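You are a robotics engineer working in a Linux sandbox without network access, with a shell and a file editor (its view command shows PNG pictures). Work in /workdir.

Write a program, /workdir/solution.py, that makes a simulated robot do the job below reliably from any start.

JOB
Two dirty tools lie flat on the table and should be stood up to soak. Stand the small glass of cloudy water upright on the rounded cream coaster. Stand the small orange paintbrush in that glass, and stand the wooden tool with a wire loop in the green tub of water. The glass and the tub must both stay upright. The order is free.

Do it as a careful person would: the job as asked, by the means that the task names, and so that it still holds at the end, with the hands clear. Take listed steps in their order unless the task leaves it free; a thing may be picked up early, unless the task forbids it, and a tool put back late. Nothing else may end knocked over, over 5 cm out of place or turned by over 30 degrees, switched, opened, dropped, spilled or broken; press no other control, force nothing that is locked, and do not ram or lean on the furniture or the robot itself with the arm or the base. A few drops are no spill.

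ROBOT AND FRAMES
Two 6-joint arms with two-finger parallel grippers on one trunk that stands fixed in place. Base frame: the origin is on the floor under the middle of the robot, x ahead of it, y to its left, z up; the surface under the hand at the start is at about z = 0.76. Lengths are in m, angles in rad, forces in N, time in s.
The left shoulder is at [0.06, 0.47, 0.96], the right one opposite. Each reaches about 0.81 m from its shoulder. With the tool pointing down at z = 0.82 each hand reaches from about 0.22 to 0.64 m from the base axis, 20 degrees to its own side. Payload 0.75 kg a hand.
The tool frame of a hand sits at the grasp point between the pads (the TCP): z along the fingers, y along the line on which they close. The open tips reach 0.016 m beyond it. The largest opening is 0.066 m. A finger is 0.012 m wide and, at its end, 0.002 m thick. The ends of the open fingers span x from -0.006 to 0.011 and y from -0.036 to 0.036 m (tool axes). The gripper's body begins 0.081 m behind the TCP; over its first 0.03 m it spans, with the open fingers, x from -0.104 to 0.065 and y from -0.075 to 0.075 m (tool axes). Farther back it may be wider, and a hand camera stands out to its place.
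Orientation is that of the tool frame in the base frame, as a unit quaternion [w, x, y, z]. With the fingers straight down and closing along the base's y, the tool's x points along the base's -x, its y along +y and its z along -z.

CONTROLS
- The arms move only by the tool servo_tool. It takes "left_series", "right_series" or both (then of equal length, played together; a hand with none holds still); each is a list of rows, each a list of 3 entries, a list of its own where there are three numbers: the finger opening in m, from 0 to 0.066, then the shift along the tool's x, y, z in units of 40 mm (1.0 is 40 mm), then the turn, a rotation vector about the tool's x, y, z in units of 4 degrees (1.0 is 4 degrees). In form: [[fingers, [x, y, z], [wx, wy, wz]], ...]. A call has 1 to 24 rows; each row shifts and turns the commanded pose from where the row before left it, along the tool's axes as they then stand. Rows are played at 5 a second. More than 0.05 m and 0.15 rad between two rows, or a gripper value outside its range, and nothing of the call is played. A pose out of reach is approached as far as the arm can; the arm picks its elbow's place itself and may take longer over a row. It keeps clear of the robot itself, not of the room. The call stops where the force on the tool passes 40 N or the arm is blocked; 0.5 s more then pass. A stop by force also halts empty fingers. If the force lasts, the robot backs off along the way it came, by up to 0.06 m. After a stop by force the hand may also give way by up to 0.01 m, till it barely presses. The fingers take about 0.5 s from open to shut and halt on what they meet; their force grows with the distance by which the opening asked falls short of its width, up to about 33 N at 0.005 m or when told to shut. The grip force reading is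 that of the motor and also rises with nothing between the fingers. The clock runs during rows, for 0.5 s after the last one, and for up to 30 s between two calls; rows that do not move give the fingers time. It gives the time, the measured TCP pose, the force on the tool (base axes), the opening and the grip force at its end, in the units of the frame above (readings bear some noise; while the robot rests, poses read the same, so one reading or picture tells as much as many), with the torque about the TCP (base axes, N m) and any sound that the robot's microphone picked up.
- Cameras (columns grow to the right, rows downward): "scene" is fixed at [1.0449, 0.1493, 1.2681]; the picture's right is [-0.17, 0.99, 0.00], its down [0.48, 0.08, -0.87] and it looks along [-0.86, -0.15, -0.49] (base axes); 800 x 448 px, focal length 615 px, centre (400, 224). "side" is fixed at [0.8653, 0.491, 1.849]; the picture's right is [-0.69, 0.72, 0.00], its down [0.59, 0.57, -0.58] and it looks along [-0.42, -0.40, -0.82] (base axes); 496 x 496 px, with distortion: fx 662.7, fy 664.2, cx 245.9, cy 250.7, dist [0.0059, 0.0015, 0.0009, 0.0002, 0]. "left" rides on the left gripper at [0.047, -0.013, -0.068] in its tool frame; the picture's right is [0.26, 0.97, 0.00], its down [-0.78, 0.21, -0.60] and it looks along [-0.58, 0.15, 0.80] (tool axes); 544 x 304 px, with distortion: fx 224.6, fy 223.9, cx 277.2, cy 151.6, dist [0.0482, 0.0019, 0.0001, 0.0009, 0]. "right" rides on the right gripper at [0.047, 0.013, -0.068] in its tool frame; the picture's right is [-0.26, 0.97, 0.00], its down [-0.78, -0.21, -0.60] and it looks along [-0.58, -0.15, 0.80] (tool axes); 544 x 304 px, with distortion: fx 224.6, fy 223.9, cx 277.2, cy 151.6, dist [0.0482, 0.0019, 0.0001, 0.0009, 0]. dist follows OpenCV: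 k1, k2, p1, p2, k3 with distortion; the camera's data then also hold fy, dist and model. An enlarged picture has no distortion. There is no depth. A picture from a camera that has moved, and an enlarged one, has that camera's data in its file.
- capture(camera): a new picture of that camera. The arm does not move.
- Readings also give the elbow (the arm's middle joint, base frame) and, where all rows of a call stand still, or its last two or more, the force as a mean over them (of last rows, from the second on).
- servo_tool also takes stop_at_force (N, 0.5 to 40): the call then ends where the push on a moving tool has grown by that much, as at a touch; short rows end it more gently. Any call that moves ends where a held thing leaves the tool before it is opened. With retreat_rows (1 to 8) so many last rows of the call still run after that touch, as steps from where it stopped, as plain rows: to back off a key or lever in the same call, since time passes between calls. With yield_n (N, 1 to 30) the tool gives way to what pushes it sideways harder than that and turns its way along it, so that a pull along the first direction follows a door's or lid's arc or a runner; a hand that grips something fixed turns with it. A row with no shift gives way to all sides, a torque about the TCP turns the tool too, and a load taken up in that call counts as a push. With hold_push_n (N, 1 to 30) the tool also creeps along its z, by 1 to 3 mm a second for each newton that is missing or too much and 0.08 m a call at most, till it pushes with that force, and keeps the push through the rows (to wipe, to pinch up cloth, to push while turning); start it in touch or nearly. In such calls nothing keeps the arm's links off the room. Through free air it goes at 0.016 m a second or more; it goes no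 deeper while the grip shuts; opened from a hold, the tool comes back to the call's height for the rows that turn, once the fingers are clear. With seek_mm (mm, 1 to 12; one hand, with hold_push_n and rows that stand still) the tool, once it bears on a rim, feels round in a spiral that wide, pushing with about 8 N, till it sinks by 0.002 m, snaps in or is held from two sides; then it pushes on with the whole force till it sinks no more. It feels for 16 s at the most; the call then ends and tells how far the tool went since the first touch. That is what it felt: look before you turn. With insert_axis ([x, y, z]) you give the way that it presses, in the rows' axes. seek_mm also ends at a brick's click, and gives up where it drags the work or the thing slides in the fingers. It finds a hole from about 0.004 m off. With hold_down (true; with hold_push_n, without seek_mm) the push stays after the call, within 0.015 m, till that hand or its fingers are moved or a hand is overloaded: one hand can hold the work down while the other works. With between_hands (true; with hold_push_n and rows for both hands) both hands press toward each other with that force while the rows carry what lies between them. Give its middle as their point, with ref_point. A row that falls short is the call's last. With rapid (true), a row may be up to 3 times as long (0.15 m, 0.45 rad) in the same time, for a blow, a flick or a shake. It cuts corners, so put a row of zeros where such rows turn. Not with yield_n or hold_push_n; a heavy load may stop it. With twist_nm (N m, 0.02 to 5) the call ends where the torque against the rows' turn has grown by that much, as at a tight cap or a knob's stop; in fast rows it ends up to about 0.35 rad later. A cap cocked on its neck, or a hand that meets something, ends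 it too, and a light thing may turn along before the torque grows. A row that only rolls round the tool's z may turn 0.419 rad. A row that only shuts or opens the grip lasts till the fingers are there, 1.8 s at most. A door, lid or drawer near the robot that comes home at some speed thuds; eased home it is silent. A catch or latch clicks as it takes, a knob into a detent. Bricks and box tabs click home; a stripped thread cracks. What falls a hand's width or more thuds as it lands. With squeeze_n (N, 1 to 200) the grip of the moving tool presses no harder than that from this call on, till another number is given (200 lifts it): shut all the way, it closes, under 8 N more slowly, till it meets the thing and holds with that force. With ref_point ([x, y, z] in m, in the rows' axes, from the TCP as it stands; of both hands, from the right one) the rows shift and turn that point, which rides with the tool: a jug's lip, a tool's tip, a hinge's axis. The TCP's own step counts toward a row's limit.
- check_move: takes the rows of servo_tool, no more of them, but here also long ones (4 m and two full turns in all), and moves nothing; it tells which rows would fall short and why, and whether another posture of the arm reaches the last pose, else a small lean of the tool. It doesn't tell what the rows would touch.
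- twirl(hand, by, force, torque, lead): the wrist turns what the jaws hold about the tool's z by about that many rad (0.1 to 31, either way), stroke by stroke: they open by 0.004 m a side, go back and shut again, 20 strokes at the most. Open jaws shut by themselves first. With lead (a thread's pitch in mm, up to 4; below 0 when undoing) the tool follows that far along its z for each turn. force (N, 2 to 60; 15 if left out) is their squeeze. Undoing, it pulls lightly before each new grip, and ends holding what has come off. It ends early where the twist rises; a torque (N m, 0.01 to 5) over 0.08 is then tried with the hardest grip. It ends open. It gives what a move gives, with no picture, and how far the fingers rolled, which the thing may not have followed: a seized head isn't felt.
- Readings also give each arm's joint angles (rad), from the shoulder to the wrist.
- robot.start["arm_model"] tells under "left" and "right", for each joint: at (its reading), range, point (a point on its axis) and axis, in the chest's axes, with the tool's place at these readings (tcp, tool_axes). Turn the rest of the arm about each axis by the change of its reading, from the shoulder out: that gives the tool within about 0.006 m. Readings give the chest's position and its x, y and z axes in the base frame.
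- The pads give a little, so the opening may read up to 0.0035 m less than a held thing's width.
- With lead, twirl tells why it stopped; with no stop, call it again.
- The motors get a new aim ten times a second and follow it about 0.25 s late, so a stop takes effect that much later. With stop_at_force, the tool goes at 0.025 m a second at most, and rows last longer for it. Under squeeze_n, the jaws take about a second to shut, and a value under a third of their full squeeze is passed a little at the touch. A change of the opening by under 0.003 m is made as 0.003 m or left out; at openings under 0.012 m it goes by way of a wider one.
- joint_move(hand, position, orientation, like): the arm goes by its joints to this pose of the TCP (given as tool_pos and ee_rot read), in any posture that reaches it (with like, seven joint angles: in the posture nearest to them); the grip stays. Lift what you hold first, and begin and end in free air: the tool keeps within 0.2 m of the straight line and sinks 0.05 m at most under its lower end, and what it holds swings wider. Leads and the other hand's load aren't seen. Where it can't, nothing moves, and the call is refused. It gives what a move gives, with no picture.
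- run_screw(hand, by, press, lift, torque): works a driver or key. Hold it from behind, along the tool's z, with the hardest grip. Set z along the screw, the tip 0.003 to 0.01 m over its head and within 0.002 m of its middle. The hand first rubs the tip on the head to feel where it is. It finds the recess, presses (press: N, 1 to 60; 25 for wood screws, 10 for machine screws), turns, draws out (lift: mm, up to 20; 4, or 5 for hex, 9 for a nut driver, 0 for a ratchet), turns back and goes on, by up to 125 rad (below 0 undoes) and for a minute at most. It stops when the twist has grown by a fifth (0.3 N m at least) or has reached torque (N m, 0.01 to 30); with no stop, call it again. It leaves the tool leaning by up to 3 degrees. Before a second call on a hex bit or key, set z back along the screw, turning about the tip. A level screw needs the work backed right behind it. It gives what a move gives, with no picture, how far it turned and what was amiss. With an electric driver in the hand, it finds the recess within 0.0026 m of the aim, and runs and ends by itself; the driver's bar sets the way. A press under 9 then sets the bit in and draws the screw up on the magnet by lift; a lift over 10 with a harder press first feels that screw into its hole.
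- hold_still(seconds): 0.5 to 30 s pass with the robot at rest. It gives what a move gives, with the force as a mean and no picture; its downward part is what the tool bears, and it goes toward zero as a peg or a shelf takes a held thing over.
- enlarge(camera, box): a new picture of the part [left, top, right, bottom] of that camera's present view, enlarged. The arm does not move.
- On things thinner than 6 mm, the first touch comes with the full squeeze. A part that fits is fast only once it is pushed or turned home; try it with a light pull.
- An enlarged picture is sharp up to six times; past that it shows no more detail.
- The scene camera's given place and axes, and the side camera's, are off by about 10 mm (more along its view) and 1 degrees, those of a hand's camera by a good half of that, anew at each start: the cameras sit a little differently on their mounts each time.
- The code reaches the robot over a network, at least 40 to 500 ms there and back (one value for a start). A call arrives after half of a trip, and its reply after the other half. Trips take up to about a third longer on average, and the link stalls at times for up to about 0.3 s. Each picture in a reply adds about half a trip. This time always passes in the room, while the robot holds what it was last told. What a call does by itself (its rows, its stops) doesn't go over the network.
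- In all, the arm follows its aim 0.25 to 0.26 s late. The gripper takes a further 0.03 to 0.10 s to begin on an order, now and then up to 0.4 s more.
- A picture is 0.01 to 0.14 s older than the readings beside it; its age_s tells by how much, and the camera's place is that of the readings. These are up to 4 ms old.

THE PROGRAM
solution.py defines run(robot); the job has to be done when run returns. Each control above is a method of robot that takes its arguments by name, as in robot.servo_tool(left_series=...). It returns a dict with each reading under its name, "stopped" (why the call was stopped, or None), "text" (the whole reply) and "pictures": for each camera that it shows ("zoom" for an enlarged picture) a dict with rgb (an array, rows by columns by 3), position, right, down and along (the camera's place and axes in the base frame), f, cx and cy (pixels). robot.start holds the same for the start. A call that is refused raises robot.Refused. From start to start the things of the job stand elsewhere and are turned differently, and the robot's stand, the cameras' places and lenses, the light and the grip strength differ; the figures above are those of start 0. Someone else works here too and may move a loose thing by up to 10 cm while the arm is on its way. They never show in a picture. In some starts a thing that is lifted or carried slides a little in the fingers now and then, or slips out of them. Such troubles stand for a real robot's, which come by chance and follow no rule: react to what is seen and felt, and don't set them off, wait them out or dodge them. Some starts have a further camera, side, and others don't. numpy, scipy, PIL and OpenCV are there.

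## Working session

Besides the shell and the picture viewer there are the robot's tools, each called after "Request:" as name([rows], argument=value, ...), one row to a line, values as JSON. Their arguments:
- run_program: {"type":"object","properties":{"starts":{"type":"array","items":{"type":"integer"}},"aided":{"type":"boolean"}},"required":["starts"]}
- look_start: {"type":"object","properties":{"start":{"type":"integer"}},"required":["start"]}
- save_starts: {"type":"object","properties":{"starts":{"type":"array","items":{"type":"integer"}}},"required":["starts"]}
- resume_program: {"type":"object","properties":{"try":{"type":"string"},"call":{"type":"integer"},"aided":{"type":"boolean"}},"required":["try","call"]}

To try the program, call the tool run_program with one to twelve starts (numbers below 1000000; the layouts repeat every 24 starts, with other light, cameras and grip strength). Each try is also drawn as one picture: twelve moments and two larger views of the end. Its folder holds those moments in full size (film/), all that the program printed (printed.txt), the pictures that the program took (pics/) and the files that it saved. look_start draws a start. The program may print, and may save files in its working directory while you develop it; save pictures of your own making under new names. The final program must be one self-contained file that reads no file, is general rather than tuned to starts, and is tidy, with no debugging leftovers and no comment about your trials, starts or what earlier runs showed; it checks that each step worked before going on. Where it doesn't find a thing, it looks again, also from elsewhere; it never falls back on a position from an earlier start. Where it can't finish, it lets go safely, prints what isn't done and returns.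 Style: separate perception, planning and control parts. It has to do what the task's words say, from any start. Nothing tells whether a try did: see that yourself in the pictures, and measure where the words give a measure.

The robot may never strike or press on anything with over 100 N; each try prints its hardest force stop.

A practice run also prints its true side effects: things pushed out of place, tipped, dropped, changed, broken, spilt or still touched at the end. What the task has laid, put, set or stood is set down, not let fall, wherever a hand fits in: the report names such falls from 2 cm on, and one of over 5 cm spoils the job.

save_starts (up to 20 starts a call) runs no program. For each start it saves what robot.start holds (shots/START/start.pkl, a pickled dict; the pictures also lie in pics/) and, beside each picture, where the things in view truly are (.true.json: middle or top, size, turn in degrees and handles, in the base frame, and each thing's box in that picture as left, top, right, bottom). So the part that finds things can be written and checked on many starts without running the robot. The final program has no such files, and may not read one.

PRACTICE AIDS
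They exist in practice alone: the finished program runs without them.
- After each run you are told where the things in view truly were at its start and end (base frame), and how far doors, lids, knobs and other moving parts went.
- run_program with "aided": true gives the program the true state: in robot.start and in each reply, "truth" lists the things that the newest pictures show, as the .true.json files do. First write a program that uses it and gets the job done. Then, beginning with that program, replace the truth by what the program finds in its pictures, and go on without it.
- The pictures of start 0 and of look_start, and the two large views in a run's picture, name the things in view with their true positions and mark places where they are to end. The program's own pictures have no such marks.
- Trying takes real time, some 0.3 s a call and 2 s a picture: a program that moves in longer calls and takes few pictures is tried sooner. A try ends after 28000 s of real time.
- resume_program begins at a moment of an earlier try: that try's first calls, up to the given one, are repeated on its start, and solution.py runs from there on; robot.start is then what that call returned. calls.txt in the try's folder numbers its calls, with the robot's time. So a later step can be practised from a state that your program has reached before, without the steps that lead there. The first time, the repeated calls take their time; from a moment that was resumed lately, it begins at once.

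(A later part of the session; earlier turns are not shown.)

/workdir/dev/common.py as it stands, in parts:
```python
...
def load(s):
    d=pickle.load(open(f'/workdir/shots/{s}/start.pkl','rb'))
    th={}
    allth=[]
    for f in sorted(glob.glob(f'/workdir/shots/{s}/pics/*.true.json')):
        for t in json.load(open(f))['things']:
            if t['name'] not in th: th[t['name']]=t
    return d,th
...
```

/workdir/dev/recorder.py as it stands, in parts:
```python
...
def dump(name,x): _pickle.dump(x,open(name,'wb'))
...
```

```bash
cd /workdir && cut -c1-170 runs/033_start272/notes.txt | head -40; python3 - <<'E'
import pickle,numpy as np
d=pickle.load(open('/workdir/runs/033_start272/data.pkl','rb'))
for n,name,k,r in d['events']:
    if 113<=n<=150: print(n,len(k.get('right_series',[])),np.round(r['right_tool_pos'],4),np.round(r['right_ft_force'],1),r['right_gripper_width'],r['stopped'])
E
```

```text
[100 104s] fit {'scene': 1, 'side': 1, 'left': 7, 'right': 5}
[100 104s] L0 wide tub nv 16 cert 1.92 at [547.8  86.2 792.5] err [ 4.8 -3.8  0. ] 0.00
[100 104s] L1 wide coast nv 16 cert 1.16 at [403.2  64.5 764. ] err [ 5.2 -2.5  0. ] 0.00
[100 104s] L2 wide glass nv 16 cert 2.53 at [ 540.5 -143.3  785. ] err [ 4.5 -4.3  0. ] 0.00
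[100 104s] L3 wide wire  nv 16 cert 2.11 at [ 305.2 -166.7  766. ] err [ 4.2 -1.7  0. ] 0.49
[100 104s] L4 wide paint nv 16 cert 2.05 at [451.4 -73.6 762.7] err [ 4.4 -3.6  0. ] 1.01
[100 104s] MOVE glass right  cost 0.81 (0.539 -0.145 0.796 60 25) grip 0.036
[106 129s] L5 near glass nv 4 cert 2.48 shift [-0.7  0.6  0. ] err [ 3.8 -3.7  0. ] 0.00
[112 133s] L6 near glass nv 4 cert 2.51 shift [-0.2  0.1  0. ] err [ 3.6 -3.6  0. ] 0.00
[117 142s] gripped w 42.20 fz -1.70
[123 145s] L7 hand glass nv 4 cert 2.38 shift [-2.2 -1.7  0.1] 0.49 err [ 4.5 -3.4  0.6] 0.62
[129 152s] L8 hand glass nv 4 cert 1.77 shift [ 0.1  1.3 -0.4] 1.37 err [ 5.  -2.9  3.1] 3.12
[129 152s] L9 near coast nv 4 cert 1.47 shift [-0.3  1.   0. ] err [ 4.9 -1.5  0. ] 0.00
[135 158s] L10 hand glass nv 4 cert 2.29 shift [ 1.   0.  -0.1] 0.94 err [ 5.  -3.9  0.9] 2.05
[135 158s] L11 near coast nv 4 cert 1.27 shift [-0.7 -0.8  0. ] err [ 4.3 -2.3  0. ] 0.00
[139 165s] lower (0.401 0.062 0.804 60 23) lean 1.20
[141 167s] touched [ 2.  -2.5  0.5] fz 7.00
[141 167s] lowered True off [ 2.  -2.5  0.5] fz 7.00
[151 181s] L12 near tub nv 4 cert 1.79 shift [-0.1 -0.8  0. ] err [ 4.7 -4.6  0. ] 0.00
[155 181s] L13 near coast nv 4 cert 1.33 shift [0.4 0.6 0. ] err [ 4.7 -1.7  0. ] 0.00
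[159 181s] L14 near glass nv 4 cert 1.68 shift [ 0.3 -0.  -0.4] err [ 5.  -3.3  0. ] 0.00
[163 181s] L15 near wire  nv 4 cert 1.96 shift [-0.8  0.1  0. ] err [ 3.5 -1.5  0. ] 0.22
[167 181s] L16 near paint nv 4 cert 1.88 shift [ 0.1 -0.9  0. ] err [ 4.5 -4.5  0. ] 0.18
[167 181s] MOVE paint right  cost 1.82 (0.461 -0.047 0.776 71 0) grip 0.072
[174 198s] L17 near paint nv 4 cert 1.72 shift [0.3 1.8 0. ] err [ 4.8 -2.7  0. ] 2.03
[180 203s] L18 near paint nv 4 cert 1.77 shift [-0.6 -0.4  0. ] err [ 4.2 -3.1  0. ] 0.81
[184 208s] touched [ 2.9 -5.7 -1. ] fz 11.30
[185 210s] gripped w 4.30 fz 12.70
[193 216s] L19 hand paint nv 4 cert 3.31 shift [-3.7 -0.9 -1.5] 0.45 err [ 4.9 -2.6  1.1] 1.81
[201 226s] L20 hand paint nv 4 cert 4.06 shift [-1.7 -0.1  3.2] 2.91 err [ 4.5 -3.3 -0.2] 1.16
[201 226s] L21 near glass nv 4 cert 2.11 shift [-0.2  0.5  0. ] err [ 4.8 -2.8  0. ] 0.00
[205 233s] lower (0.413 0.066 0.844 11 67) lean 20.00
[213 240s] L22 hand paint nv 4 cert 4.11 shift [-0.4  0.3 -1.1] 1.55 err [ 5.4 -3.1 -0.5] 1.18
[213 240s] L23 near glass nv 4 cert 2.19 shift [-0.9  1.7  0. ] err [ 5. -3.  0.] 0.00
[213 240s] lowered True off [ 0.7 -1.7 -3.2] fz -3.30
[214 244s] MOVED small paintbrush [-4.  2. -5.] since 213
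[223 258s] L24 near tub nv 4 cert 1.81 shift [ 0.7 -0.3  0. ] err [ 5.3 -4.9  0. ] 0.00
[227 258s] L25 near coast nv 4 cert 1.42 shift [ 0.8 -0.9  0. ] err [ 5.5 -2.7  0. ] 0.00
[231 258s] L26 near glass nv 4 cert 2.04 shift [-0.4  0.2  0. ] err [ 5.6 -3.8  0. ] 0.00
[235 258s] L27 near wire  nv 4 cert 1.99 shift [-0.  -0.1  0. ] err [ 3.4 -1.6  0. ] 0.15
113 9 [ 0.5374 -0.1502  0.7876] [-13.   -7.9   5. ] 0.066 None
114 2 [ 0.5345 -0.1464  0.7862] [14.7  8.  -4.7] 0.066 None
115 2 [ 0.5334 -0.1444  0.7899] [-0.7 -0.7 -8.9] 0.066 None
116 2 [ 0.537  -0.1452  0.7966] [17.9 10.6 -6.6] 0.066 None
117 8 [ 0.5378 -0.146   0.7974] [10.6  6.5 -1.7] 0.0422 None
118 8 [ 0.5385 -0.1495  0.8226] [-0.7 -1.4 -9.3] 0.0422 None
119 2 [ 0.5364 -0.1443  0.8261] [19.7 10.  -6.4] 0.0422 None
124 22 [0.4813 0.008  0.8034] [21.7 22.3 -6.9] 0.0422 None
125 1 [0.482  0.0035 0.798 ] [-17.7 -18.2   3.4] 0.0422 None
130 17 [0.4011 0.0533 0.8062] [ 8.8 11.6 -6.3] 0.0422 None
131 1 [0.4053 0.0496 0.805 ] [5.2 9.5 8.2] 0.0422 None
136 9 [0.4006 0.0539 0.8122] [-2.3 -5.6 -6.9] 0.0419 None
137 2 [0.3963 0.0613 0.8262] [10.8 17.7 -5.9] 0.0419 None
138 2 [0.3995 0.0624 0.8288] [-2.1 -2.8 -8.6] 0.0419 None
139 2 [0.3974 0.0598 0.8281] [11.8 20.1 -5. ] 0.0419 None
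140 3 [0.3985 0.0597 0.8038] [ -7.7 -12.1  11.2] 0.0419 None
141 1 [0.3995 0.0607 0.8038] [-13. -19.   7.] 0.0419 None
142 7 [0.4    0.0573 0.794 ] [-4.5 -7.6  3.5] 0.066 None
143 11 [0.3862 0.0345 0.8367] [13.  19.7 -5.8] 0.066 None
144 14 [ 0.3593 -0.1733  0.9532] [ 9.7 11.  -2.6] 0.066 None
145 14 [ 0.3289 -0.3771  1.0665] [ 2.1  2.4 -8. ] 0.066 None
146 3 [ 0.3287 -0.3776  1.0674] [ 2.2  2.  -6.8] 0.066 None
147 1 [ 0.3284 -0.3775  1.0663] [-5.1 -1.7 -5.3] 0.066 None
```

```bash
cd /workdir && cat > solution.py <<'E'
def run(robot):
    s = robot.start
    print({k: s[k] for k in s if k.startswith("right_") or k in ("stopped", "time")})
E
```

```text
(no output)
```

Request:
resume_program(try="031_start272", call=141)

```text
start 272: the program ran to its end; ended at 166 s after 0 calls; force stops 0; side effects: slip cup is still touched; picture: runs/034_start272/film.png
truly, at the start (base frame, m): small glass middle [0.536, -0.139, 0.785], turned -151.0 degrees; round clay coaster middle [0.398, 0.067, 0.764], turned -78.0 degrees; small paintbrush middle [0.447, -0.07, 0.762], turned -109.0 degrees; wire loop tool middle [0.301, -0.165, 0.766], turned 178.0 degrees; clay reclaim tub middle [0.543, 0.09, 0.793], turned -164.0 degrees; clear plastic film middle [0.388, 0.201, 0.773], its own corners [[0.304, 0.271, 0.76], [0.291, 0.151, 0.76], [0.472, 0.131, 0.76], [0.486, 0.248, 0.76]], 99% lying open; clear parts tray middle [0.386, 0.195, 0.769], turned -90.0 degrees; instruction leaflet middle [0.377, 0.189, 0.76], its own corners [[0.288, 0.247, 0.76], [0.308, 0.109, 0.76], [0.466, 0.132, 0.76], [0.446, 0.27, 0.76]], 100% lying open; used paper towel middle [0.344, 0.397, 0.765], its own corners [[0.296, 0.427, 0.763], [0.342, 0.34, 0.765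], [0.392, 0.366, 0.763], [0.347, 0.454, 0.764]], 100% lying open; used paper towel middle [0.335, 0.421, 0.77], its own corners [[0.29, 0.483, 0.769], [0.352, 0.345, 0.768], [0.379, 0.359, 0.771], [0.317, 0.497, 0.771]], 90% lying open
truly, at the end (base frame, m): small glass middle [0.401, 0.061, 0.817], turned -151.0 degrees; round clay coaster middle [0.398, 0.067, 0.764], turned -78.0 degrees; small paintbrush middle [0.447, -0.07, 0.762], turned -109.0 degrees; wire loop tool middle [0.301, -0.165, 0.766], turned 178.0 degrees; clay reclaim tub middle [0.543, 0.09, 0.793], turned -164.0 degrees; instruction leaflet middle [0.377, 0.189, 0.76], its own corners [[0.288, 0.247, 0.76], [0.308, 0.109, 0.76], [0.466, 0.132, 0.76], [0.446, 0.27, 0.76]], 100% lying open; clear parts tray middle [0.386, 0.195, 0.769], turned -90.0 degrees; clear plastic film middle [0.388, 0.201, 0.773], its own corners [[0.304, 0.271, 0.76], [0.291, 0.151, 0.76], [0.472, 0.131, 0.76], [0.486, 0.248, 0.76]], 99% lying open; wheel head middle [0.408, 0.546, 0.841], turned -90.0 degrees; wheel speed dial middle [0.412, 0.481, 0.799], turned to 0.0 degrees (shut 0.0, open 180.0); used paper towel middle [0.335, 0.421, 0.77], its own corners [[0.29, 0.483, 0.769], [0.352, 0.345, 0.768], [0.379, 0.359, 0.771], [0.317, 0.497, 0.771]], 90% lying open; used paper towel middle [0.344, 0.397, 0.765], its own corners [[0.296, 0.427, 0.763], [0.342, 0.34, 0.765], [0.392, 0.366, 0.763], [0.347, 0.454, 0.764]], 100% lying open; splash pan middle [0.408, 0.546, 0.827], turned -79.0 degrees; cardboard box middle [0.426, 0.486, 0.801], turned -71.0 degrees; vase shaping guide middle [0.366, 0.467, 0.767], turned -90.0 degrees; vitamin bottle middle [0.672, 0.209, 0.823], turned -96.0 degrees
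truly, parts that move: wheel speed dial turns from 0 (shut) to 180 (open) degrees: 0 at the start, 0 to 0 on the way, 0 at the end
{'stopped': None, 'time': 165.8, 'right_tool_pos': [0.3988, 0.0555, 0.825], 'right_ee_rot': [0.179, -0.479, 0.854, 0.096], 'right_ft_force': [-3.7, -6.0, -7.0], 'right_torque': [0.33, -0.11, 0.0], 'right_gripper_width': 0.0419, 'right_finger_force': 20.5, 'right_joint angles': [0.997, 0.85, 0.0, 1.077, 0.005, 0.806, -0.03], 'right_elbow': [0.204, -0.2482, 1.113]}
```

Request:
resume_program(try="031_start272", call=140)

```text
start 272: the program ran to its end; ended at 165 s after 0 calls; force stops 0; side effects: slip cup is still touched; picture: runs/035_start272/film.png
truly, at the start (base frame, m): small glass middle [0.536, -0.139, 0.785], turned -151.0 degrees; round clay coaster middle [0.398, 0.067, 0.764], turned -78.0 degrees; small paintbrush middle [0.447, -0.07, 0.762], turned -109.0 degrees; wire loop tool middle [0.301, -0.165, 0.766], turned 178.0 degrees; clay reclaim tub middle [0.543, 0.09, 0.793], turned -164.0 degrees; clear plastic film middle [0.388, 0.201, 0.773], its own corners [[0.304, 0.271, 0.76], [0.291, 0.151, 0.76], [0.472, 0.131, 0.76], [0.486, 0.248, 0.76]], 99% lying open; clear parts tray middle [0.386, 0.195, 0.769], turned -90.0 degrees; instruction leaflet middle [0.377, 0.189, 0.76], its own corners [[0.288, 0.247, 0.76], [0.308, 0.109, 0.76], [0.466, 0.132, 0.76], [0.446, 0.27, 0.76]], 100% lying open; used paper towel middle [0.344, 0.397, 0.765], its own corners [[0.296, 0.427, 0.763], [0.342, 0.34, 0.765], [0.392, 0.366, 0.763], [0.347, 0.454, 0.764]], 100% lying open; used paper towel middle [0.335, 0.421, 0.77], its own corners [[0.29, 0.483, 0.769], [0.352, 0.345, 0.768], [0.379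, 0.359, 0.771], [0.317, 0.497, 0.771]], 90% lying open
truly, at the end (base frame, m): small glass middle [0.399, 0.063, 0.817], turned -151.0 degrees; round clay coaster middle [0.398, 0.067, 0.764], turned -78.0 degrees; small paintbrush middle [0.447, -0.07, 0.762], turned -109.0 degrees; wire loop tool middle [0.301, -0.165, 0.766], turned 178.0 degrees; clay reclaim tub middle [0.543, 0.09, 0.793], turned -164.0 degrees; instruction leaflet middle [0.377, 0.189, 0.76], its own corners [[0.288, 0.247, 0.76], [0.308, 0.109, 0.76], [0.466, 0.132, 0.76], [0.446, 0.27, 0.76]], 100% lying open; clear parts tray middle [0.386, 0.195, 0.769], turned -90.0 degrees; clear plastic film middle [0.388, 0.201, 0.773], its own corners [[0.304, 0.271, 0.76], [0.291, 0.151, 0.76], [0.472, 0.131, 0.76], [0.486, 0.248, 0.76]], 99% lying open; wheel head middle [0.408, 0.546, 0.841], turned -90.0 degrees; wheel speed dial middle [0.412, 0.481, 0.799], turned to 0.0 degrees (shut 0.0, open 180.0); used paper towel middle [0.335, 0.421, 0.77], its own corners [[0.29, 0.483, 0.769], [0.352, 0.345, 0.768], [0.379, 0.359, 0.771], [0.317, 0.497, 0.771]], 90% lying open; used paper towel middle [0.344, 0.397, 0.765], its own corners [[0.296, 0.427, 0.763], [0.342, 0.34, 0.765], [0.392, 0.366, 0.763], [0.347, 0.454, 0.764]], 100% lying open; splash pan middle [0.408, 0.546, 0.827], turned -79.0 degrees; cardboard box middle [0.426, 0.486, 0.801], turned -71.0 degrees; vase shaping guide middle [0.366, 0.467, 0.767], turned -90.0 degrees; vitamin bottle middle [0.672, 0.209, 0.823], turned -96.0 degrees
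truly, parts that move: wheel speed dial turns from 0 (shut) to 180 (open) degrees: 0 at the start, 0 to 0 on the way, 0 at the end
{'stopped': None, 'time': 164.6, 'right_tool_pos': [0.3965, 0.0574, 0.8245], 'right_ee_rot': [0.177, -0.476, 0.855, 0.103], 'right_ft_force': [-1.9, -3.0, -8.6], 'right_torque': [0.27, -0.22, 0.0], 'right_gripper_width': 0.0419, 'right_finger_force': 20.5, 'right_joint angles': [0.998, 0.852, 0.0, 1.079, 0.019, 0.801, -0.03], 'right_elbow': [0.204, -0.2472, 1.113]}
```

Request:
resume_program(try="031_start272", call=139)

```text
start 272: the program ran to its end; ended at 164 s after 0 calls; force stops 0; side effects: slip cup is still touched; picture: runs/036_start272/film.png
truly, at the start (base frame, m): small glass middle [0.536, -0.139, 0.785], turned -151.0 degrees; round clay coaster middle [0.398, 0.067, 0.764], turned -78.0 degrees; small paintbrush middle [0.447, -0.07, 0.762], turned -109.0 degrees; wire loop tool middle [0.301, -0.165, 0.766], turned 178.0 degrees; clay reclaim tub middle [0.543, 0.09, 0.793], turned -164.0 degrees; clear plastic film middle [0.388, 0.201, 0.773], its own corners [[0.304, 0.271, 0.76], [0.291, 0.151, 0.76], [0.472, 0.131, 0.76], [0.486, 0.248, 0.76]], 99% lying open; clear parts tray middle [0.386, 0.195, 0.769], turned -90.0 degrees; instruction leaflet middle [0.377, 0.189, 0.76], its own corners [[0.288, 0.247, 0.76], [0.308, 0.109, 0.76], [0.466, 0.132, 0.76], [0.446, 0.27, 0.76]], 100% lying open; used paper towel middle [0.344, 0.397, 0.765], its own corners [[0.296, 0.427, 0.763], [0.342, 0.34, 0.765], [0.392, 0.366, 0.763], [0.347, 0.454, 0.764]], 100% lying open; used paper towel middle [0.335, 0.421, 0.77], its own corners [[0.29, 0.483, 0.769], [0.352, 0.345, 0.768],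 [0.379, 0.359, 0.771], [0.317, 0.497, 0.771]], 90% lying open
truly, at the end (base frame, m): small glass middle [0.398, 0.063, 0.814], turned -151.0 degrees; round clay coaster middle [0.398, 0.067, 0.764], turned -78.0 degrees; small paintbrush middle [0.447, -0.07, 0.762], turned -109.0 degrees; wire loop tool middle [0.301, -0.165, 0.766], turned 178.0 degrees; clay reclaim tub middle [0.543, 0.09, 0.793], turned -164.0 degrees; instruction leaflet middle [0.377, 0.189, 0.76], its own corners [[0.288, 0.247, 0.76], [0.308, 0.109, 0.76], [0.466, 0.132, 0.76], [0.446, 0.27, 0.76]], 100% lying open; clear parts tray middle [0.386, 0.195, 0.769], turned -90.0 degrees; clear plastic film middle [0.388, 0.201, 0.773], its own corners [[0.304, 0.271, 0.76], [0.291, 0.151, 0.76], [0.472, 0.131, 0.76], [0.486, 0.248, 0.76]], 99% lying open; wheel head middle [0.408, 0.546, 0.841], turned -90.0 degrees; wheel speed dial middle [0.412, 0.481, 0.799], turned to 0.0 degrees (shut 0.0, open 180.0); used paper towel middle [0.335, 0.421, 0.77], its own corners [[0.29, 0.483, 0.769], [0.352, 0.345, 0.768], [0.379, 0.359, 0.771], [0.317, 0.497, 0.771]], 90% lying open; used paper towel middle [0.344, 0.397, 0.765], its own corners [[0.296, 0.427, 0.763], [0.342, 0.34, 0.765], [0.392, 0.366, 0.763], [0.347, 0.454, 0.764]], 100% lying open; splash pan middle [0.408, 0.546, 0.827], turned -79.0 degrees; cardboard box middle [0.426, 0.486, 0.801], turned -71.0 degrees; vase shaping guide middle [0.366, 0.467, 0.767], turned -90.0 degrees; vitamin bottle middle [0.672, 0.209, 0.823], turned -96.0 degrees
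truly, parts that move: wheel speed dial turns from 0 (shut) to 180 (open) degrees: 0 at the start, 0 to 0 on the way, 0 at the end
{'stopped': None, 'time': 163.6, 'right_tool_pos': [0.3961, 0.0567, 0.8221], 'right_ee_rot': [0.177, -0.477, 0.855, 0.102], 'right_ft_force': [14.2, 23.1, -6.3], 'right_torque': [-0.36, 0.2, 0.03], 'right_gripper_width': 0.0419, 'right_finger_force': 20.5, 'right_joint angles': [0.998, 0.852, 0.0, 1.087, 0.019, 0.794, -0.03], 'right_elbow': [0.204, -0.2472, 1.113]}
```

Request:
resume_program(try="031_start272", call=142)

```text
start 272: the program ran to its end; ended at 167 s after 0 calls; force stops 0; side effects: slip cup is still touched; picture: runs/037_start272/film.png
truly, at the start (base frame, m): small glass middle [0.536, -0.139, 0.785], turned -151.0 degrees; round clay coaster middle [0.398, 0.067, 0.764], turned -78.0 degrees; small paintbrush middle [0.447, -0.07, 0.762], turned -109.0 degrees; wire loop tool middle [0.301, -0.165, 0.766], turned 178.0 degrees; clay reclaim tub middle [0.543, 0.09, 0.793], turned -164.0 degrees; clear plastic film middle [0.388, 0.201, 0.773], its own corners [[0.304, 0.271, 0.76], [0.291, 0.151, 0.76], [0.472, 0.131, 0.76], [0.486, 0.248, 0.76]], 99% lying open; clear parts tray middle [0.386, 0.195, 0.769], turned -90.0 degrees; instruction leaflet middle [0.377, 0.189, 0.76], its own corners [[0.288, 0.247, 0.76], [0.308, 0.109, 0.76], [0.466, 0.132, 0.76], [0.446, 0.27, 0.76]], 100% lying open; used paper towel middle [0.344, 0.397, 0.765], its own corners [[0.296, 0.427, 0.763], [0.342, 0.34, 0.765], [0.392, 0.366, 0.763], [0.347, 0.454, 0.764]], 100% lying open; used paper towel middle [0.335, 0.421, 0.77], its own corners [[0.29, 0.483, 0.769], [0.352, 0.345, 0.768],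 [0.379, 0.359, 0.771], [0.317, 0.497, 0.771]], 90% lying open
truly, at the end (base frame, m): small glass middle [0.402, 0.062, 0.817], turned -151.0 degrees; round clay coaster middle [0.398, 0.067, 0.764], turned -78.0 degrees; small paintbrush middle [0.447, -0.07, 0.762], turned -109.0 degrees; wire loop tool middle [0.301, -0.165, 0.766], turned 178.0 degrees; clay reclaim tub middle [0.543, 0.09, 0.793], turned -164.0 degrees; instruction leaflet middle [0.377, 0.189, 0.76], its own corners [[0.288, 0.247, 0.76], [0.308, 0.109, 0.76], [0.466, 0.132, 0.76], [0.446, 0.27, 0.76]], 100% lying open; clear parts tray middle [0.386, 0.195, 0.769], turned -90.0 degrees; clear plastic film middle [0.388, 0.201, 0.773], its own corners [[0.304, 0.271, 0.76], [0.291, 0.151, 0.76], [0.472, 0.131, 0.76], [0.486, 0.248, 0.76]], 99% lying open; used paper towel middle [0.335, 0.421, 0.77], its own corners [[0.29, 0.483, 0.769], [0.352, 0.345, 0.768], [0.379, 0.359, 0.771], [0.317, 0.497, 0.771]], 90% lying open; used paper towel middle [0.344, 0.397, 0.765], its own corners [[0.296, 0.427, 0.763], [0.342, 0.34, 0.765], [0.392, 0.366, 0.763], [0.347, 0.454, 0.764]], 100% lying open; cardboard box middle [0.426, 0.486, 0.801], turned -71.0 degrees; vase shaping guide middle [0.366, 0.467, 0.767], turned -90.0 degrees; vitamin bottle middle [0.672, 0.209, 0.823], turned -96.0 degrees; bowl shaping guide middle [0.381, 0.481, 0.767], turned -90.0 degrees; lid middle [0.672, 0.209, 0.88], turned -96.0 degrees; smeared foil scrap middle [0.291, 0.529, 0.764], its own corners [[0.269, 0.557, 0.763], [0.275, 0.497, 0.763], [0.313, 0.501, 0.763], [0.307, 0.561, 0.763]], 100% lying open
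{'stopped': None, 'time': 166.9, 'right_tool_pos': [0.3998, 0.0561, 0.8247], 'right_ee_rot': [0.182, -0.478, 0.854, 0.098], 'right_ft_force': [3.4, 4.6, -6.7], 'right_torque': [0.33, -0.11, 0.0], 'right_gripper_width': 0.0419, 'right_finger_force': 20.5, 'right_joint angles': [0.997, 0.85, 0.0, 1.082, 0.005, 0.794, -0.03], 'right_elbow': [0.204, -0.2482, 1.113]}
```

```bash
cd /workdir && cp dev/final_257f20eb.py.txt solution.py && md5sum solution.py && cat dev/parts/10_geometry.py dev/parts/50_planning.py; grep -n "def readings_for" -A14 dev/parts/20_pictures.py; grep -n "def tool_pose" -A14 dev/parts/20_pictures.py; cat runs/*/calls.txt | awk '{print $4,$5,$6}' | sort | uniq -c
```

```text
257f20eb5587a9ca3ad8a19d656cefd1  solution.py
# =============================================================================
# Geometry
# =============================================================================

def rigid(rotation, position):
    """A 4x4 pose from a rotation matrix and a position."""
    pose = np.eye(4)
    pose[:3, :3], pose[:3, 3] = rotation, position
    return pose


def carry(pose, points):
    """Points given in the frame `pose`, expressed in its parent frame."""
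    return np.asarray(points) @ pose[:3, :3].T + pose[:3, 3]


def nudged(pose, change):
    """`pose` shifted by change[:3] and turned about its own origin by change[3:]."""
    return rigid(cv2.Rodrigues(np.array(change[3:6], float))[0] @ pose[:3, :3],
                 pose[:3, 3] + change[:3])


def pose_change(old, new):
    """The inverse of `nudged`: the shift and rotation vector from old to new."""
    turn = Rotation.from_matrix(new[:3, :3] @ old[:3, :3].T).as_rotvec()
    return np.r_[new[:3, 3] - old[:3, 3], turn]


def unit(vectors):
    return vectors / np.linalg.norm(vectors, axis=-1, keepdims=True)


def heading(angle):
    """Level unit vectors for angles about the base's z."""
    return np.stack([np.cos(angle), np.sin(angle), np.zeros_like(angle)], -1)


def leaning(azimuth, lean):
    """Unit vectors that lean from upright toward an azimuth."""
    return heading(azimuth) * np.sin(lean)[..., None] + UP * np.cos(lean)[..., None]


def wrap(angle):
    return (angle + np.pi) % (2 * np.pi) - np.pi


def ring(radius, height, count):
    return radius * heading(np.arange(count) * 2 * np.pi / count) + [0, 0, height]


def lattice(*axes):
    """Every combination of the values along the given axes, one to a row."""
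    return np.stack(np.meshgrid(*axes, indexing="ij"), -1).reshape(-1, len(axes))


def padded(points, margin):
    """Points whose convex hull is larger by about `margin` all round."""
    return (points[:, None] + margin * np.r_[np.eye(3), -np.eye(3)]).reshape(-1, 3)


class Sheet:
    """A pixel grid laid on a plane in space."""

    def __init__(self, origin, col_axis, row_axis, size, step):
        self.origin, self.step = np.array(origin, float), step
        self.axes = np.array([col_axis, row_axis], float)
        self.size = tuple(int(round(side / step)) for side in size)

    @classmethod
    def level(cls, low, high, z, step):
        """The level rectangle between two corners; columns along x, rows along y."""
        return cls([low[0], low[1], z], [1, 0, 0], [0, 1, 0], np.subtract(high, low)[:2], step)

    def points(self, pixels):
        return self.origin + self.step * np.asarray(pixels) @ self.axes

    def pixels(self, points):
        return (np.asarray(points) - self.origin) @ self.axes.T / self.step

    def grid(self):
        """The place of every pixel, as rows by columns by 3."""
        return self.points(np.stack(np.meshgrid(*map(np.arange, self.size)), -1))


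def about(axis, angles):
    """Rotation matrices about the base's y (axis 1) or z (axis 2)."""
    angles = np.asarray(angles, float)
    i, j = (axis + 1) % 3, (axis + 2) % 3
    matrix = np.zeros(angles.shape + (3, 3))
    matrix[..., axis, axis] = 1
    matrix[..., i, i] = matrix[..., j, j] = np.cos(angles)
    matrix[..., j, i], matrix[..., i, j] = np.sin(angles), -np.sin(angles)
    return matrix


def stance_axes(stance):
    """The tool's axes for stances. A stance is (x, y, z, azimuth, tilt): the jaws
    close along a level line, the hand's camera faces the azimuth, and the fingers
    lean that way from straight down by the tilt."""
    stance = np.asarray(stance)
    return about(2, stance[..., 3]) @ about(1, np.pi - stance[..., 4])


class Kinematics:
    """One arm: a turret, a shoulder, an elbow and a spherical wrist."""

    REAL_JOINTS = [0, 1, 3, 4, 5, 6]

    def __init__(self, model, chest):
        points, angles = np.array(model["point"]), model["at"]
        self.sense = np.sign(model["axis"][0][2])
        self.shoulder = points[1] + np.round(chest, 3)
        upper = points[3] - points[1]
        self.upper = np.linalg.norm(upper)
        self.crook = np.arctan2(np.hypot(*upper[:2]), upper[2]) - angles[1]
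        self.fore = np.linalg.norm(points[5] - points[3])
        self.hand = np.linalg.norm(model["tcp"] - points[5])
        self.limits = np.array(model["range"])[self.REAL_JOINTS]
        # One posture throughout: the elbow bent and up, the wrist never straight or flipped.
        self.limits[2, 0], self.limits[3], self.limits[4, 0] = self.crook + 0.28, (-1.9, 1.9), 0.2

    def chain(self, joints):
        """The elbow, the wrist and the tool's axes for joint angles."""
        turret, lift, bend, roll, pitch, twist = np.moveaxis(np.asarray(joints), -1, 0)
        plane = about(2, self.sense * turret)
        elbow = self.shoulder + self.upper * (plane @ about(1, lift + self.crook))[..., 2]
        forearm = plane @ about(1, lift + bend)
        axes = forearm @ about(2, self.sense * roll) @ about(1, pitch) @ about(2, self.sense * twist)
        return elbow, elbow + self.fore * forearm[..., 2], axes

    def pose(self, joints):
        _, wrist, axes = self.chain(joints)
        return rigid(axes, wrist + self.hand * axes[:, 2])

    def joints(self, stances):
        """The joint angles for stances, and by how much they stay inside their limits."""
        stances = np.asarray(stances, float)
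        axes = stance_axes(stances)
        x, y, z = np.moveaxis(stances[..., :3] - self.hand * axes[..., 2] - self.shoulder, -1, 0)
        cosine = (x * x + y * y + z * z - self.upper ** 2 - self.fore ** 2) / (2 * self.upper * self.fore)
        bend = np.arccos(np.clip(cosine, -1, 1))
        lift = (np.arctan2(np.hypot(x, y), z)
                - np.arctan2(self.fore * np.sin(bend), self.upper + self.fore * np.cos(bend)))
        turret = np.arctan2(y, x)
        rest = np.swapaxes(about(2, turret) @ about(1, lift + bend), -1, -2) @ axes
        joints = np.stack([self.sense * turret, lift - self.crook, bend + self.crook,
                           self.sense * np.arctan2(rest[..., 1, 2], rest[..., 0, 2]),
                           np.arccos(np.clip(rest[..., 2, 2], -1, 1)),
                           self.sense * np.arctan2(rest[..., 2, 1], -rest[..., 2, 0])], -1)
        return joints, np.minimum(joints - self.limits[:, 0], self.limits[:, 1] - joints).min(-1)

    def bearing(self, points):
        """The azimuth of points as seen from the shoulder."""
        offset = np.asarray(points)[..., :2] - self.shoulder[:2]
        return np.arctan2(offset[..., 1], offset[..., 0])

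    def unwound(self, stances):
        """Stances with their azimuth within half a turn of the arm's own direction,
        so that going evenly from one to another never overwinds the wrist."""
        stances = np.array(stances, float)
        bearing = self.bearing(stances)
        stances[..., 3] = bearing + wrap(stances[..., 3] - bearing)
        return stances
# =============================================================================
# Planning
# =============================================================================
# A placing is (x, y, z, azimuth, lean): where a thing's base is, and how far its
# axis leans from upright toward the azimuth. A hold is a Thing in the tool frame.


def stance_of(side, x, y, z, azimuth, tilt):
    """A stance given for the left arm, in degrees, or its mirror image for the right."""
    mirror = 1 if side == "left" else -1
    return np.array([x, mirror * y, z, mirror * np.radians(azimuth), np.radians(tilt)])


AZIMUTHS = np.radians(np.arange(0, 360, 15))
# Out of the way, with the camera on the table.
HOMES = {side: stance_of(side, 0.33, 0.38, 1.06, -72, 33) for side in SIDES}


@dataclass
class Visit:
    """The stances of a hand before, at and after taking or leaving a thing."""
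    side: str
    hold: Thing
    stances: np.ndarray
    cost: float


def opening_for(kind):
    """How far the jaws open round a thing."""
    return min(2 * kind.radius + 0.024, WIDE_OPEN)


def holds_of(kind):
    """The ways to take a thing off the table, each with its drawback."""
    if kind is GLASS:
        choices = [(0.0, tilt, 0.006, (tilt / 1.2) ** 2) for tilt in np.radians(np.arange(-10, 61, 7))]
    else:
        # A lying tool is pinched with the fingertips on the table, the better the more upright they stand.
        choices = [(lean, tilt, FINGERTIP + (FINGERTIP_HALF_WIDTH * abs(np.sin(tilt)) - kind.radius) / np.cos(tilt),
                    0.007 / kind.radius * (tilt / 0.8) ** 2)
                   for lean in (np.pi / 2, -np.pi / 2) for tilt in np.radians(np.arange(-32, 49, 8))]
    for grip in kind.grips:
        for lean, tilt, depth, drawback in choices:
            axis = -np.array([np.sin(lean + tilt), 0, np.cos(lean + tilt)])
            yield Thing(kind, depth * UP - grip * axis, axis), drawback


def placings_of(thing):
    """The placings that describe a thing as it stands or lies."""
    if thing.kind is GLASS:
        turns = lattice(AZIMUTHS, [0.0])
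    else:
        azimuth, lean = np.arctan2(thing.axis[1], thing.axis[0]), np.arccos(thing.axis[2])
        turns = np.array([(azimuth, lean), (azimuth + np.pi, -lean)])
    return np.c_[np.tile(thing.base, (len(turns), 1)), turns]


def placings_for_pick(thing, hold):
    """The placings in which a thing may be taken, and their drawbacks. To gain reach,
    a lying tool may be pinched askew; it swings into line as the jaws shut."""
    if thing.kind is GLASS:
        return placings_of(thing), 0.0
    grip, skews = -hold.base[0] / hold.axis[0], np.linspace(-0.9, 0.9, 7)
    axes = about(2, skews) @ thing.axis
    placings = [placings_of(Thing(thing.kind, thing.at(grip) - grip * axis, axis)) for axis in axes]
    return np.concatenate(placings), np.repeat(2.5 * abs(skews), 2)


def placings_at_goal(kind, goal):
    """The placings in which a thing may be let go at its goal, and their drawbacks.
    A tool is left with its dirty end just over the vessel's floor and its handle
    just off the rim; it rests best with that end a little beyond the middle."""
    if kind is GLASS:
        return placings_of(Thing(kind, goal.at(goal.kind.length), UP)), 0.0
    gap, vessel = 0.003, goal.kind
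    azimuth, lean = lattice(AZIMUTHS, np.radians(np.r_[-44:-10:3, 11:45:3])).T
    beyond = ((vessel.length - vessel.floor - gap) * np.tan(abs(lean))
              + (kind.radius + gap) / np.cos(lean) - (vessel.radius - WALL))
    bases = goal.at(vessel.floor + gap) - (np.sign(lean) * beyond)[:, None] * heading(azimuth)
    share = beyond / vessel.foot_radius
    usable = (share > -0.35) & (share < 0.45)
    return np.c_[bases, azimuth, lean][usable], 6 * (share[usable] - 0.15) ** 2


def stances_for(hold, placings):
    """The stances that put a held thing into these placings, also if it sits askew in the jaws."""
    stances, (x, skew, z) = np.array(placings, float), hold.axis
    lean = np.copysign(np.arccos(np.clip(np.cos(stances[..., 4]) / np.hypot(x, z), -1, 1)), stances[..., 4])
    if hold.kind is not GLASS:
        stances[..., 3] -= np.arctan(skew / (np.hypot(x, z) * np.sin(lean) + 1e-9))
    stances[..., 4] = wrap(np.arctan2(-x, -z) - lean)
    stances[..., :3] -= stance_axes(stances) @ hold.base
    return stances


def shifted(stances, shift):
    return stances + np.concatenate([shift, np.zeros(np.shape(shift)[:-1] + (2,))], -1)


def effort(starts, ends):
    """How far stances lie apart, a radian of turn counting as 0.15 m."""
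    return np.linalg.norm((ends - starts) * [1, 1, 1, 0.15, 0.15], axis=-1)


class Planner:
    """Chooses holds, stances and routes for the things and arms as they are now."""

    BACK_OFF = 0.06
    LEAST_MARGIN = 0.02     # to the joints' limits

    def __init__(self, kinematics, clutter, things, stances):
        self.kinematics, self.clutter, self.things, self.stances = kinematics, clutter, things, stances
        self.body = np.concatenate(body_points(0.018))
        self.limbs = {}
        for side, stance in stances.items():
            elbow, wrist, _ = kinematics[side].chain(kinematics[side].joints(stance)[0])
            self.limbs[side] = [Thing.between(elbow, wrist, LINK_RADIUS), Thing.between(wrist, stance[:3], 0.08)]

    def strain(self, side, stances, opening, load=None, touched=(), least_margin=LEAST_MARGIN):
        """A cost for each stance that grows near the joints' limits and near obstacles,
        and is infinite where the stance is impossible."""
        margin = self.kinematics[side].joints(stances)[1]
        able = margin > least_margin
        fingers = np.concatenate(finger_points(opening, 0.014))
        parts = np.concatenate([fingers, self.body] + ([load.surface()] if load else []))
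        points = stances[able][:, None, :3] + parts @ np.swapaxes(stance_axes(stances[able]), 1, 2)
        room = self.clutter.distance(points)
        first = len(fingers) if touched else 0
        room[:, first:] = np.minimum(room, points[..., 2] - TABLE_Z)[:, first:]
        for thing in list(self.things.values()) + self.limbs[other(side)]:
            if not (load and (thing.kind is load.kind or thing.is_standing and GOALS.get(thing.kind) is load.kind)):
                first = len(fingers) if thing.kind in touched else 0
                room[:, first:] = np.minimum(room[:, first:], thing.distance(points[:, first:]))
        room = room.min(1, initial=1.0)
        cost = np.full(margin.shape, np.inf)
        cost[able] = np.where(room > 0.003, 2 * np.maximum(1 - margin[able] / 0.33, 0) ** 2
                              + 3 * np.maximum(1 - room / 0.025, 0) ** 2, np.inf)
        return cost

    def _visits(self, side, hold, placings, rise):
        """For each placing: the stance with the empty hand backed off, at the thing,
        and with the thing raised; and the cost of the three."""
        kind = hold.kind
        at = self.kinematics[side].unwound(stances_for(hold, placings))
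        stances = np.stack([shifted(at, -self.BACK_OFF * stance_axes(at)[..., 2]), at, shifted(at, rise * UP)], 1)
        cost = np.where(self.kinematics[side].joints(stances)[1].min(1) > 0.04, 0.3 * at[:, 4] ** 2, np.inf)
        for index, weight, load in ((1, 1.0, None), (0, 0.3, None), (2, 0.3, hold)):
            able = np.isfinite(cost)
            cost[able] += weight * self.strain(side, stances[able, index], opening_for(kind), load, [kind])
        return stances, cost

    def _best(self, side, hold, stances, costs, like):
        """The cheapest visit. One like a visit already begun is preferred."""
        costs = costs + 0.5 * effort(self.stances[side], stances[:, 0])
        if like:
            costs += 30 * np.minimum(effort(like.stances[1], stances[:, 1]), 0.05)
        return Visit(side, hold, stances[np.argmin(costs)], costs.min())

    def pick(self, side, hold, like=None):
        placings, drawbacks = placings_for_pick(self.things[hold.kind], hold)
        stances, costs = self._visits(side, hold, placings, lift_for(hold.kind))
        return self._best(side, hold, stances, costs + drawbacks, like)

    def delivery(self, side, hold, like=None):
        goal = self.things[GOALS[hold.kind]]
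        placings, drawbacks = placings_at_goal(hold.kind, goal)
        rise = lift_for(GLASS) if hold.kind is GLASS else goal.kind.length + 0.025
        stances, costs = self._visits(side, hold, placings, rise)
        return self._best(side, hold, stances[:, ::-1], costs + drawbacks, like)

    def _room_at(self, points, ignored):
        """How far points on the table are from its edge, from clutter and from the things not ignored."""
        rooms = [thing.distance(points) for thing in self.things.values() if thing.kind not in ignored]
        return np.min([self.clutter.room_at(points), *rooms], 0)

    def _free_placings(self, kind):
        """Placings on the bare table, as spots by ways of describing each, with drawbacks."""
        spots = np.c_[lattice(np.arange(0.26, 0.58, 0.03), np.arange(-0.21, 0.22, 0.03), [TABLE_Z])]
        if kind is GLASS:
            things = [Thing(kind, spot, UP) for spot in spots]
        else:
            things = [Thing(kind, spot + kind.radius * UP - axis * kind.length / 2, axis)
                      for spot in spots for axis in heading(AZIMUTHS)]
        points = np.array([thing.at(np.linspace(0, kind.length, 9)) for thing in things])
        room = self._room_at(points, [kind]).min(1) - kind.radius
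        usable = np.flatnonzero(room > 0.015)
        return (np.array([placings_of(things[index]) for index in usable]),
                np.maximum(1 - room[usable] / 0.05, 0) ** 2)

    def set_down(self, side, hold, like=None):
        """A visit that leaves the held thing on the table, if possible where one of
        the arms can take it on to its goal."""
        kind = hold.kind
        placings, drawbacks = self._free_placings(kind)
        if not len(placings):
            return Visit(side, hold, None, np.inf)
        flat = placings.reshape(-1, 5)
        onward = np.full(len(placings), 100.0)
        later = Planner(self.kinematics, self.clutter, self.things, HOMES)
        for visit in later._deliveries(kind):
            costs = later._visits(visit.side, visit.hold, flat, lift_for(kind))[1]
            onward = np.minimum(onward, visit.cost + costs.reshape(len(placings), -1).min(1))
        stances, costs = self._visits(side, hold, flat, lift_for(kind))
        return self._best(side, hold, stances[:, ::-1], costs + np.repeat(drawbacks + onward, placings.shape[1]), like)

    def _deliveries(self, kind, most=5):
        """The easiest deliveries of a thing, whatever its present place."""
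        visits = []
        for hold, drawback in holds_of(kind) if GOALS[kind] in self.things else ():
            for side in SIDES:
                visits.append(self.delivery(side, hold))
                visits[-1].cost += drawback
        return sorted((visit for visit in visits if np.isfinite(visit.cost)), key=lambda visit: visit.cost)[:most]

    def transfer(self, kind):
        """The pick that starts a thing's best way to its goal, and whether that way
        leads through a stop on the table. Its cost is that of the whole way."""
        options, relay_cost = [], 2.0 if kind is GLASS else 1.4
        for hold, drawback in holds_of(kind):
            for side in SIDES:
                visit = self.pick(side, hold)
                visit.cost += drawback
                if np.isfinite(visit.cost):
                    options.append((visit.cost + self.delivery(side, hold).cost, False, visit))
        if min((cost for cost, _, _ in options), default=0) > relay_cost + 1.0:
            for side in SIDES:
                visits = [visit for _, _, visit in options if visit.side == side]
                if visits:
                    visit = min(visits, key=lambda visit: visit.cost)
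                    options.append((visit.cost + self.set_down(side, visit.hold).cost + relay_cost, True, visit))
        cost, relayed, visit = min(options, key=lambda option: option[0], default=(np.inf, False, None))
        return (replace(visit, cost=cost), relayed) if cost < 100 else (None, False)

    def route(self, side, goal, opening, load=None):
        """Stances that lead the hand clear of everything to `goal`, or None. The
        wrist goes in straight legs, which keeps it in reach. A load is kept low,
        and over the bare table."""
        kinematics = self.kinematics[side]
        ends = np.array([self.stances[side], kinematics.unwound(goal)])
        start, end = shifted(ends, -kinematics.hand * stance_axes(ends)[..., 2])
        outward = heading(kinematics.bearing((start + end) / 2))
        detours = [[*(pull * outward + swing * np.cross(UP, outward)), turn, 0]
                   for pull, swing, turn in lattice([0, -0.06, -0.13, 0.06, 0.12], [0, -0.1, 0.1], [0, -0.8, 0.8])]
        ways = []
        for rise in (0.0, 0.03, 0.07, 0.12, 0.17):
            height = max(start[2], end[2]) + rise
            for share in (0.0, 0.4, 1.0):
                first, last = (shifted(wrist, share * (height - wrist[2]) * UP) for wrist in (start, end))
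                middle = shifted((first + last) / 2, (1 - share) * rise * UP)
                ways += [[start, first, middle + detour, last, end] for detour in detours]
        ways = np.array(ways)
        lengths = effort(ways[:, :-1], ways[:, 1:])
        prices = 3 * lengths.sum(1) + (20 if load and load.kind is GLASS else 0) * (ways[:, 2, 2] - end[2])
        # Stances next to the two ends may be as tight as the ends themselves.
        least_margin = min(self.LEAST_MARGIN, kinematics.joints(ends[0])[1] - self.LEAST_MARGIN)
        allowed = np.minimum(self.strain(side, ends, opening, load, (), least_margin), 5.0)
        best, best_price = None, np.inf
        for index in np.argsort(prices):
            if prices[index] >= best_price:
                break
            reached = np.r_[0, np.cumsum(lengths[index] + 1e-9)]
            marks = np.arange(0.012, reached[-1], 0.012)
            wrists = np.stack([np.interp(marks, reached, column) for column in ways[index].T], 1)
            stances = shifted(wrists, kinematics.hand * stance_axes(wrists)[..., 2])
            price = prices[index] + (self._exposure(stances, load) if load else 0)
            if price >= best_price or kinematics.joints(stances)[1].min(initial=1) <= least_margin:
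                continue
            excuse = np.where(marks < 0.04, allowed[0], 0) + np.where(marks > reached[-1] - 0.04, allowed[1], 0)
            price += 2 * (self.strain(side, stances, opening, load, (), least_margin) - excuse).max(initial=0)
            if price < best_price:
                best, best_price = np.r_[stances, ends[1:]], price
        return best

    def _exposure(self, stances, load):
        """A cost for the stances in which a load is over anything but the bare table or its
        goal, and for those in which a tool would strike something if it swung down in the jaws."""
        spots = stances[:, :3] + stance_axes(stances) @ load.middle
        spots[:, 2] = TABLE_Z
        costs = 0.08 * ramp(self._room_at(spots, [load.kind, GOALS[load.kind]]), 0.04, 0.01)
        if load.kind in TOOLS:
            ends = np.c_[stances[:, :2], np.maximum(stances[:, 2] - np.linalg.norm(load.base), TABLE_Z)]
            rooms = [thing.distance(ends) for thing in self.things.values() if thing.kind in (GLASS, TUB)]
            costs += 0.2 * ramp(np.min([self.clutter.distance(ends), *rooms], 0), 0.025, 0.005)
        return costs.sum()


def lift_for(kind):
    """How far a thing is raised off the table before it is carried."""
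    return 0.03 if kind is GLASS else 0.04


def other(side):
    return SIDES[1 - SIDES.index(side)]
187:    def readings_for(self, side, stances):
188-        """What the joints read when the tool truly is at these stances."""
189-        joints, _ = self.kinematics[side].joints(np.asarray(stances) - [0, 0, self.values[-1], 0, 0])
190-        return joints - self._part("joints", side)
191-
192-    def camera_pose(self, camera, told, joints):
193-        """A camera's true pose, from its told pose and the readings of both arms."""
194-        pose = told @ nudged(np.eye(4), self._part("mount", camera))
195-        if camera in SIDES:
196-            told_tool = self.kinematics[camera].pose(joints[camera])
197-            pose = self.tool_pose(camera, joints[camera]) @ np.linalg.inv(told_tool) @ pose
198-        return pose
199-
200-    def arm_shapes(self, side, readings, opening):
201-        """An arm as convex shapes, each given by its points."""
182:    def tool_pose(self, side, readings):
183-        pose = self.kinematics[side].pose(self.true_joints(side, readings))
184-        pose[2, 3] += self.values[-1]
185-        return pose
186-
187-    def readings_for(self, side, stances):
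188-        """What the joints read when the tool truly is at these stances."""
189-        joints, _ = self.kinematics[side].joints(np.asarray(stances) - [0, 0, self.values[-1], 0, 0])
190-        return joints - self._part("joints", side)
191-
192-    def camera_pose(self, camera, told, joints):
193-        """A camera's true pose, from its told pose and the readings of both arms."""
194-        pose = told @ nudged(np.eye(4), self._part("mount", camera))
195-        if camera in SIDES:
196-            told_tool = self.kinematics[camera].pose(joints[camera])
    154 capture  
      2 check_move  
  29846 enlarge  
    146 hold_still  
      1 joint_move  
  21406 servo_tool  
```

```bash
cd /workdir/dev && cat > t1.py <<'E'
import pickle,glob,numpy as np
for p in sorted(glob.glob('/workdir/runs/*/data.pkl')):
    b=int(p.split('/')[-2][:3])
    if b<14: continue
    try: d=pickle.load(open(p,'rb'))
    except Exception as e: print(p,e); continue
    ev=[dict(n=n,k=k,r=r) for n,name,k,r in d['events'] if name=='servo_tool']
    pickle.dump(dict(ev=ev,start={k:v for k,v in d['start'].items() if k not in('pictures','truth')}),open(p.replace('data.pkl','ev.pkl'),'wb'))
    m=[];F={'left':[],'right':[]}
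    for e in ev:
        for s in F:
            rows=e['k'].get(s+'_series')
            if rows: m.append((max(np.linalg.norm(r[1])*40 for r in rows),e['n'],max(np.linalg.norm(r[2])*np.radians(4) for r in rows))); F[s].append(np.linalg.norm(e['r'][s+'_ft_force']))
    print(p.split('/')[-2],'maxrow %.0f mm @%d'%max(m)[:2],'turn %.3f'%max(x[2] for x in m),'F95',[round(float(np.percentile(F[s],95))) for s in F if F[s]],end=' | ')
    print()
E
python3 t1.py | awk '{print}' | sort -k3 -n -r | head -40; ls /workdir/runs/*/ev.pkl | wc -l
```

```text
033_start272 maxrow 47 mm @140 turn 0.091 F95 [26, 29] | 
022_start161 maxrow 46 mm @341 turn 0.099 F95 [28, 30] | 
021_start155 maxrow 45 mm @314 turn 0.090 F95 [23, 25] | 
014_start11 maxrow 45 mm @250 turn 0.091 F95 [25, 28] | 
028_start169 maxrow 44 mm @269 turn 0.093 F95 [29, 27] | 
018_start132 maxrow 43 mm @134 turn 0.090 F95 [31, 29] | 
016_start123 maxrow 43 mm @130 turn 0.090 F95 [30, 27] | 
021_start153 maxrow 42 mm @275 turn 0.090 F95 [28, 23] | 
014_start9 maxrow 42 mm @279 turn 0.104 F95 [31, 27] | 
028_start245 maxrow 41 mm @207 turn 0.090 F95 [26, 27] | 
022_start162 maxrow 41 mm @191 turn 0.091 F95 [28, 31] | 
028_start167 maxrow 40 mm @118 turn 0.090 F95 [30, 25] | 
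022_start166 maxrow 40 mm @123 turn 0.090 F95 [27, 27] | 
021_start156 maxrow 40 mm @139 turn 0.091 F95 [30, 30] | 
018_start131 maxrow 40 mm @376 turn 0.090 F95 [26, 31] | 
018_start129 maxrow 40 mm @134 turn 0.096 F95 [28, 23] | 
016_start122 maxrow 40 mm @312 turn 0.090 F95 [27, 23] | 
015_start18 maxrow 40 mm @185 turn 0.091 F95 [29, 28] | 
021_start149 maxrow 39 mm @135 turn 0.090 F95 [24, 27] | 
016_start128 maxrow 39 mm @129 turn 0.091 F95 [27, 28] | 
015_start17 maxrow 39 mm @188 turn 0.104 F95 [29, 30] | 
022_start165 maxrow 38 mm @123 turn 0.090 F95 [28, 25] | 
021_start147 maxrow 38 mm @137 turn 0.090 F95 [31, 31] | 
020_start145 maxrow 38 mm @284 turn 0.090 F95 [30, 28] | 
020_start141 maxrow 38 mm @139 turn 0.090 F95 [26, 24] | 
028_start171 maxrow 37 mm @133 turn 0.091 F95 [31, 26] | 
022_start164 maxrow 37 mm @192 turn 0.090 F95 [28, 27] | 
021_start150 maxrow 37 mm @262 turn 0.091 F95 [28, 26] | 
021_start148 maxrow 37 mm @120 turn 0.091 F95 [28, 26] | 
018_start15 maxrow 37 mm @226 turn 0.091 F95 [23, 24] | 
018_start133 maxrow 37 mm @134 turn 0.090 F95 [26, 24] | 
018_start130 maxrow 37 mm @196 turn 0.090 F95 [25, 24] | 
016_start125 maxrow 37 mm @128 turn 0.090 F95 [26, 26] | 
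014_start14 maxrow 37 mm @194 turn 0.091 F95 [26, 27] | 
022_start163 maxrow 36 mm @212 turn 0.093 F95 [27, 26] | 
020_start137 maxrow 36 mm @262 turn 0.090 F95 [30, 30] | 
016_start126 maxrow 36 mm @199 turn 0.091 F95 [28, 26] | 
016_start124 maxrow 36 mm @336 turn 0.090 F95 [23, 26] | 
015_start16 maxrow 36 mm @194 turn 0.091 F95 [28, 26] | 
022_start160 maxrow 35 mm @137 turn 0.091 F95 [28, 26] | 
75
```

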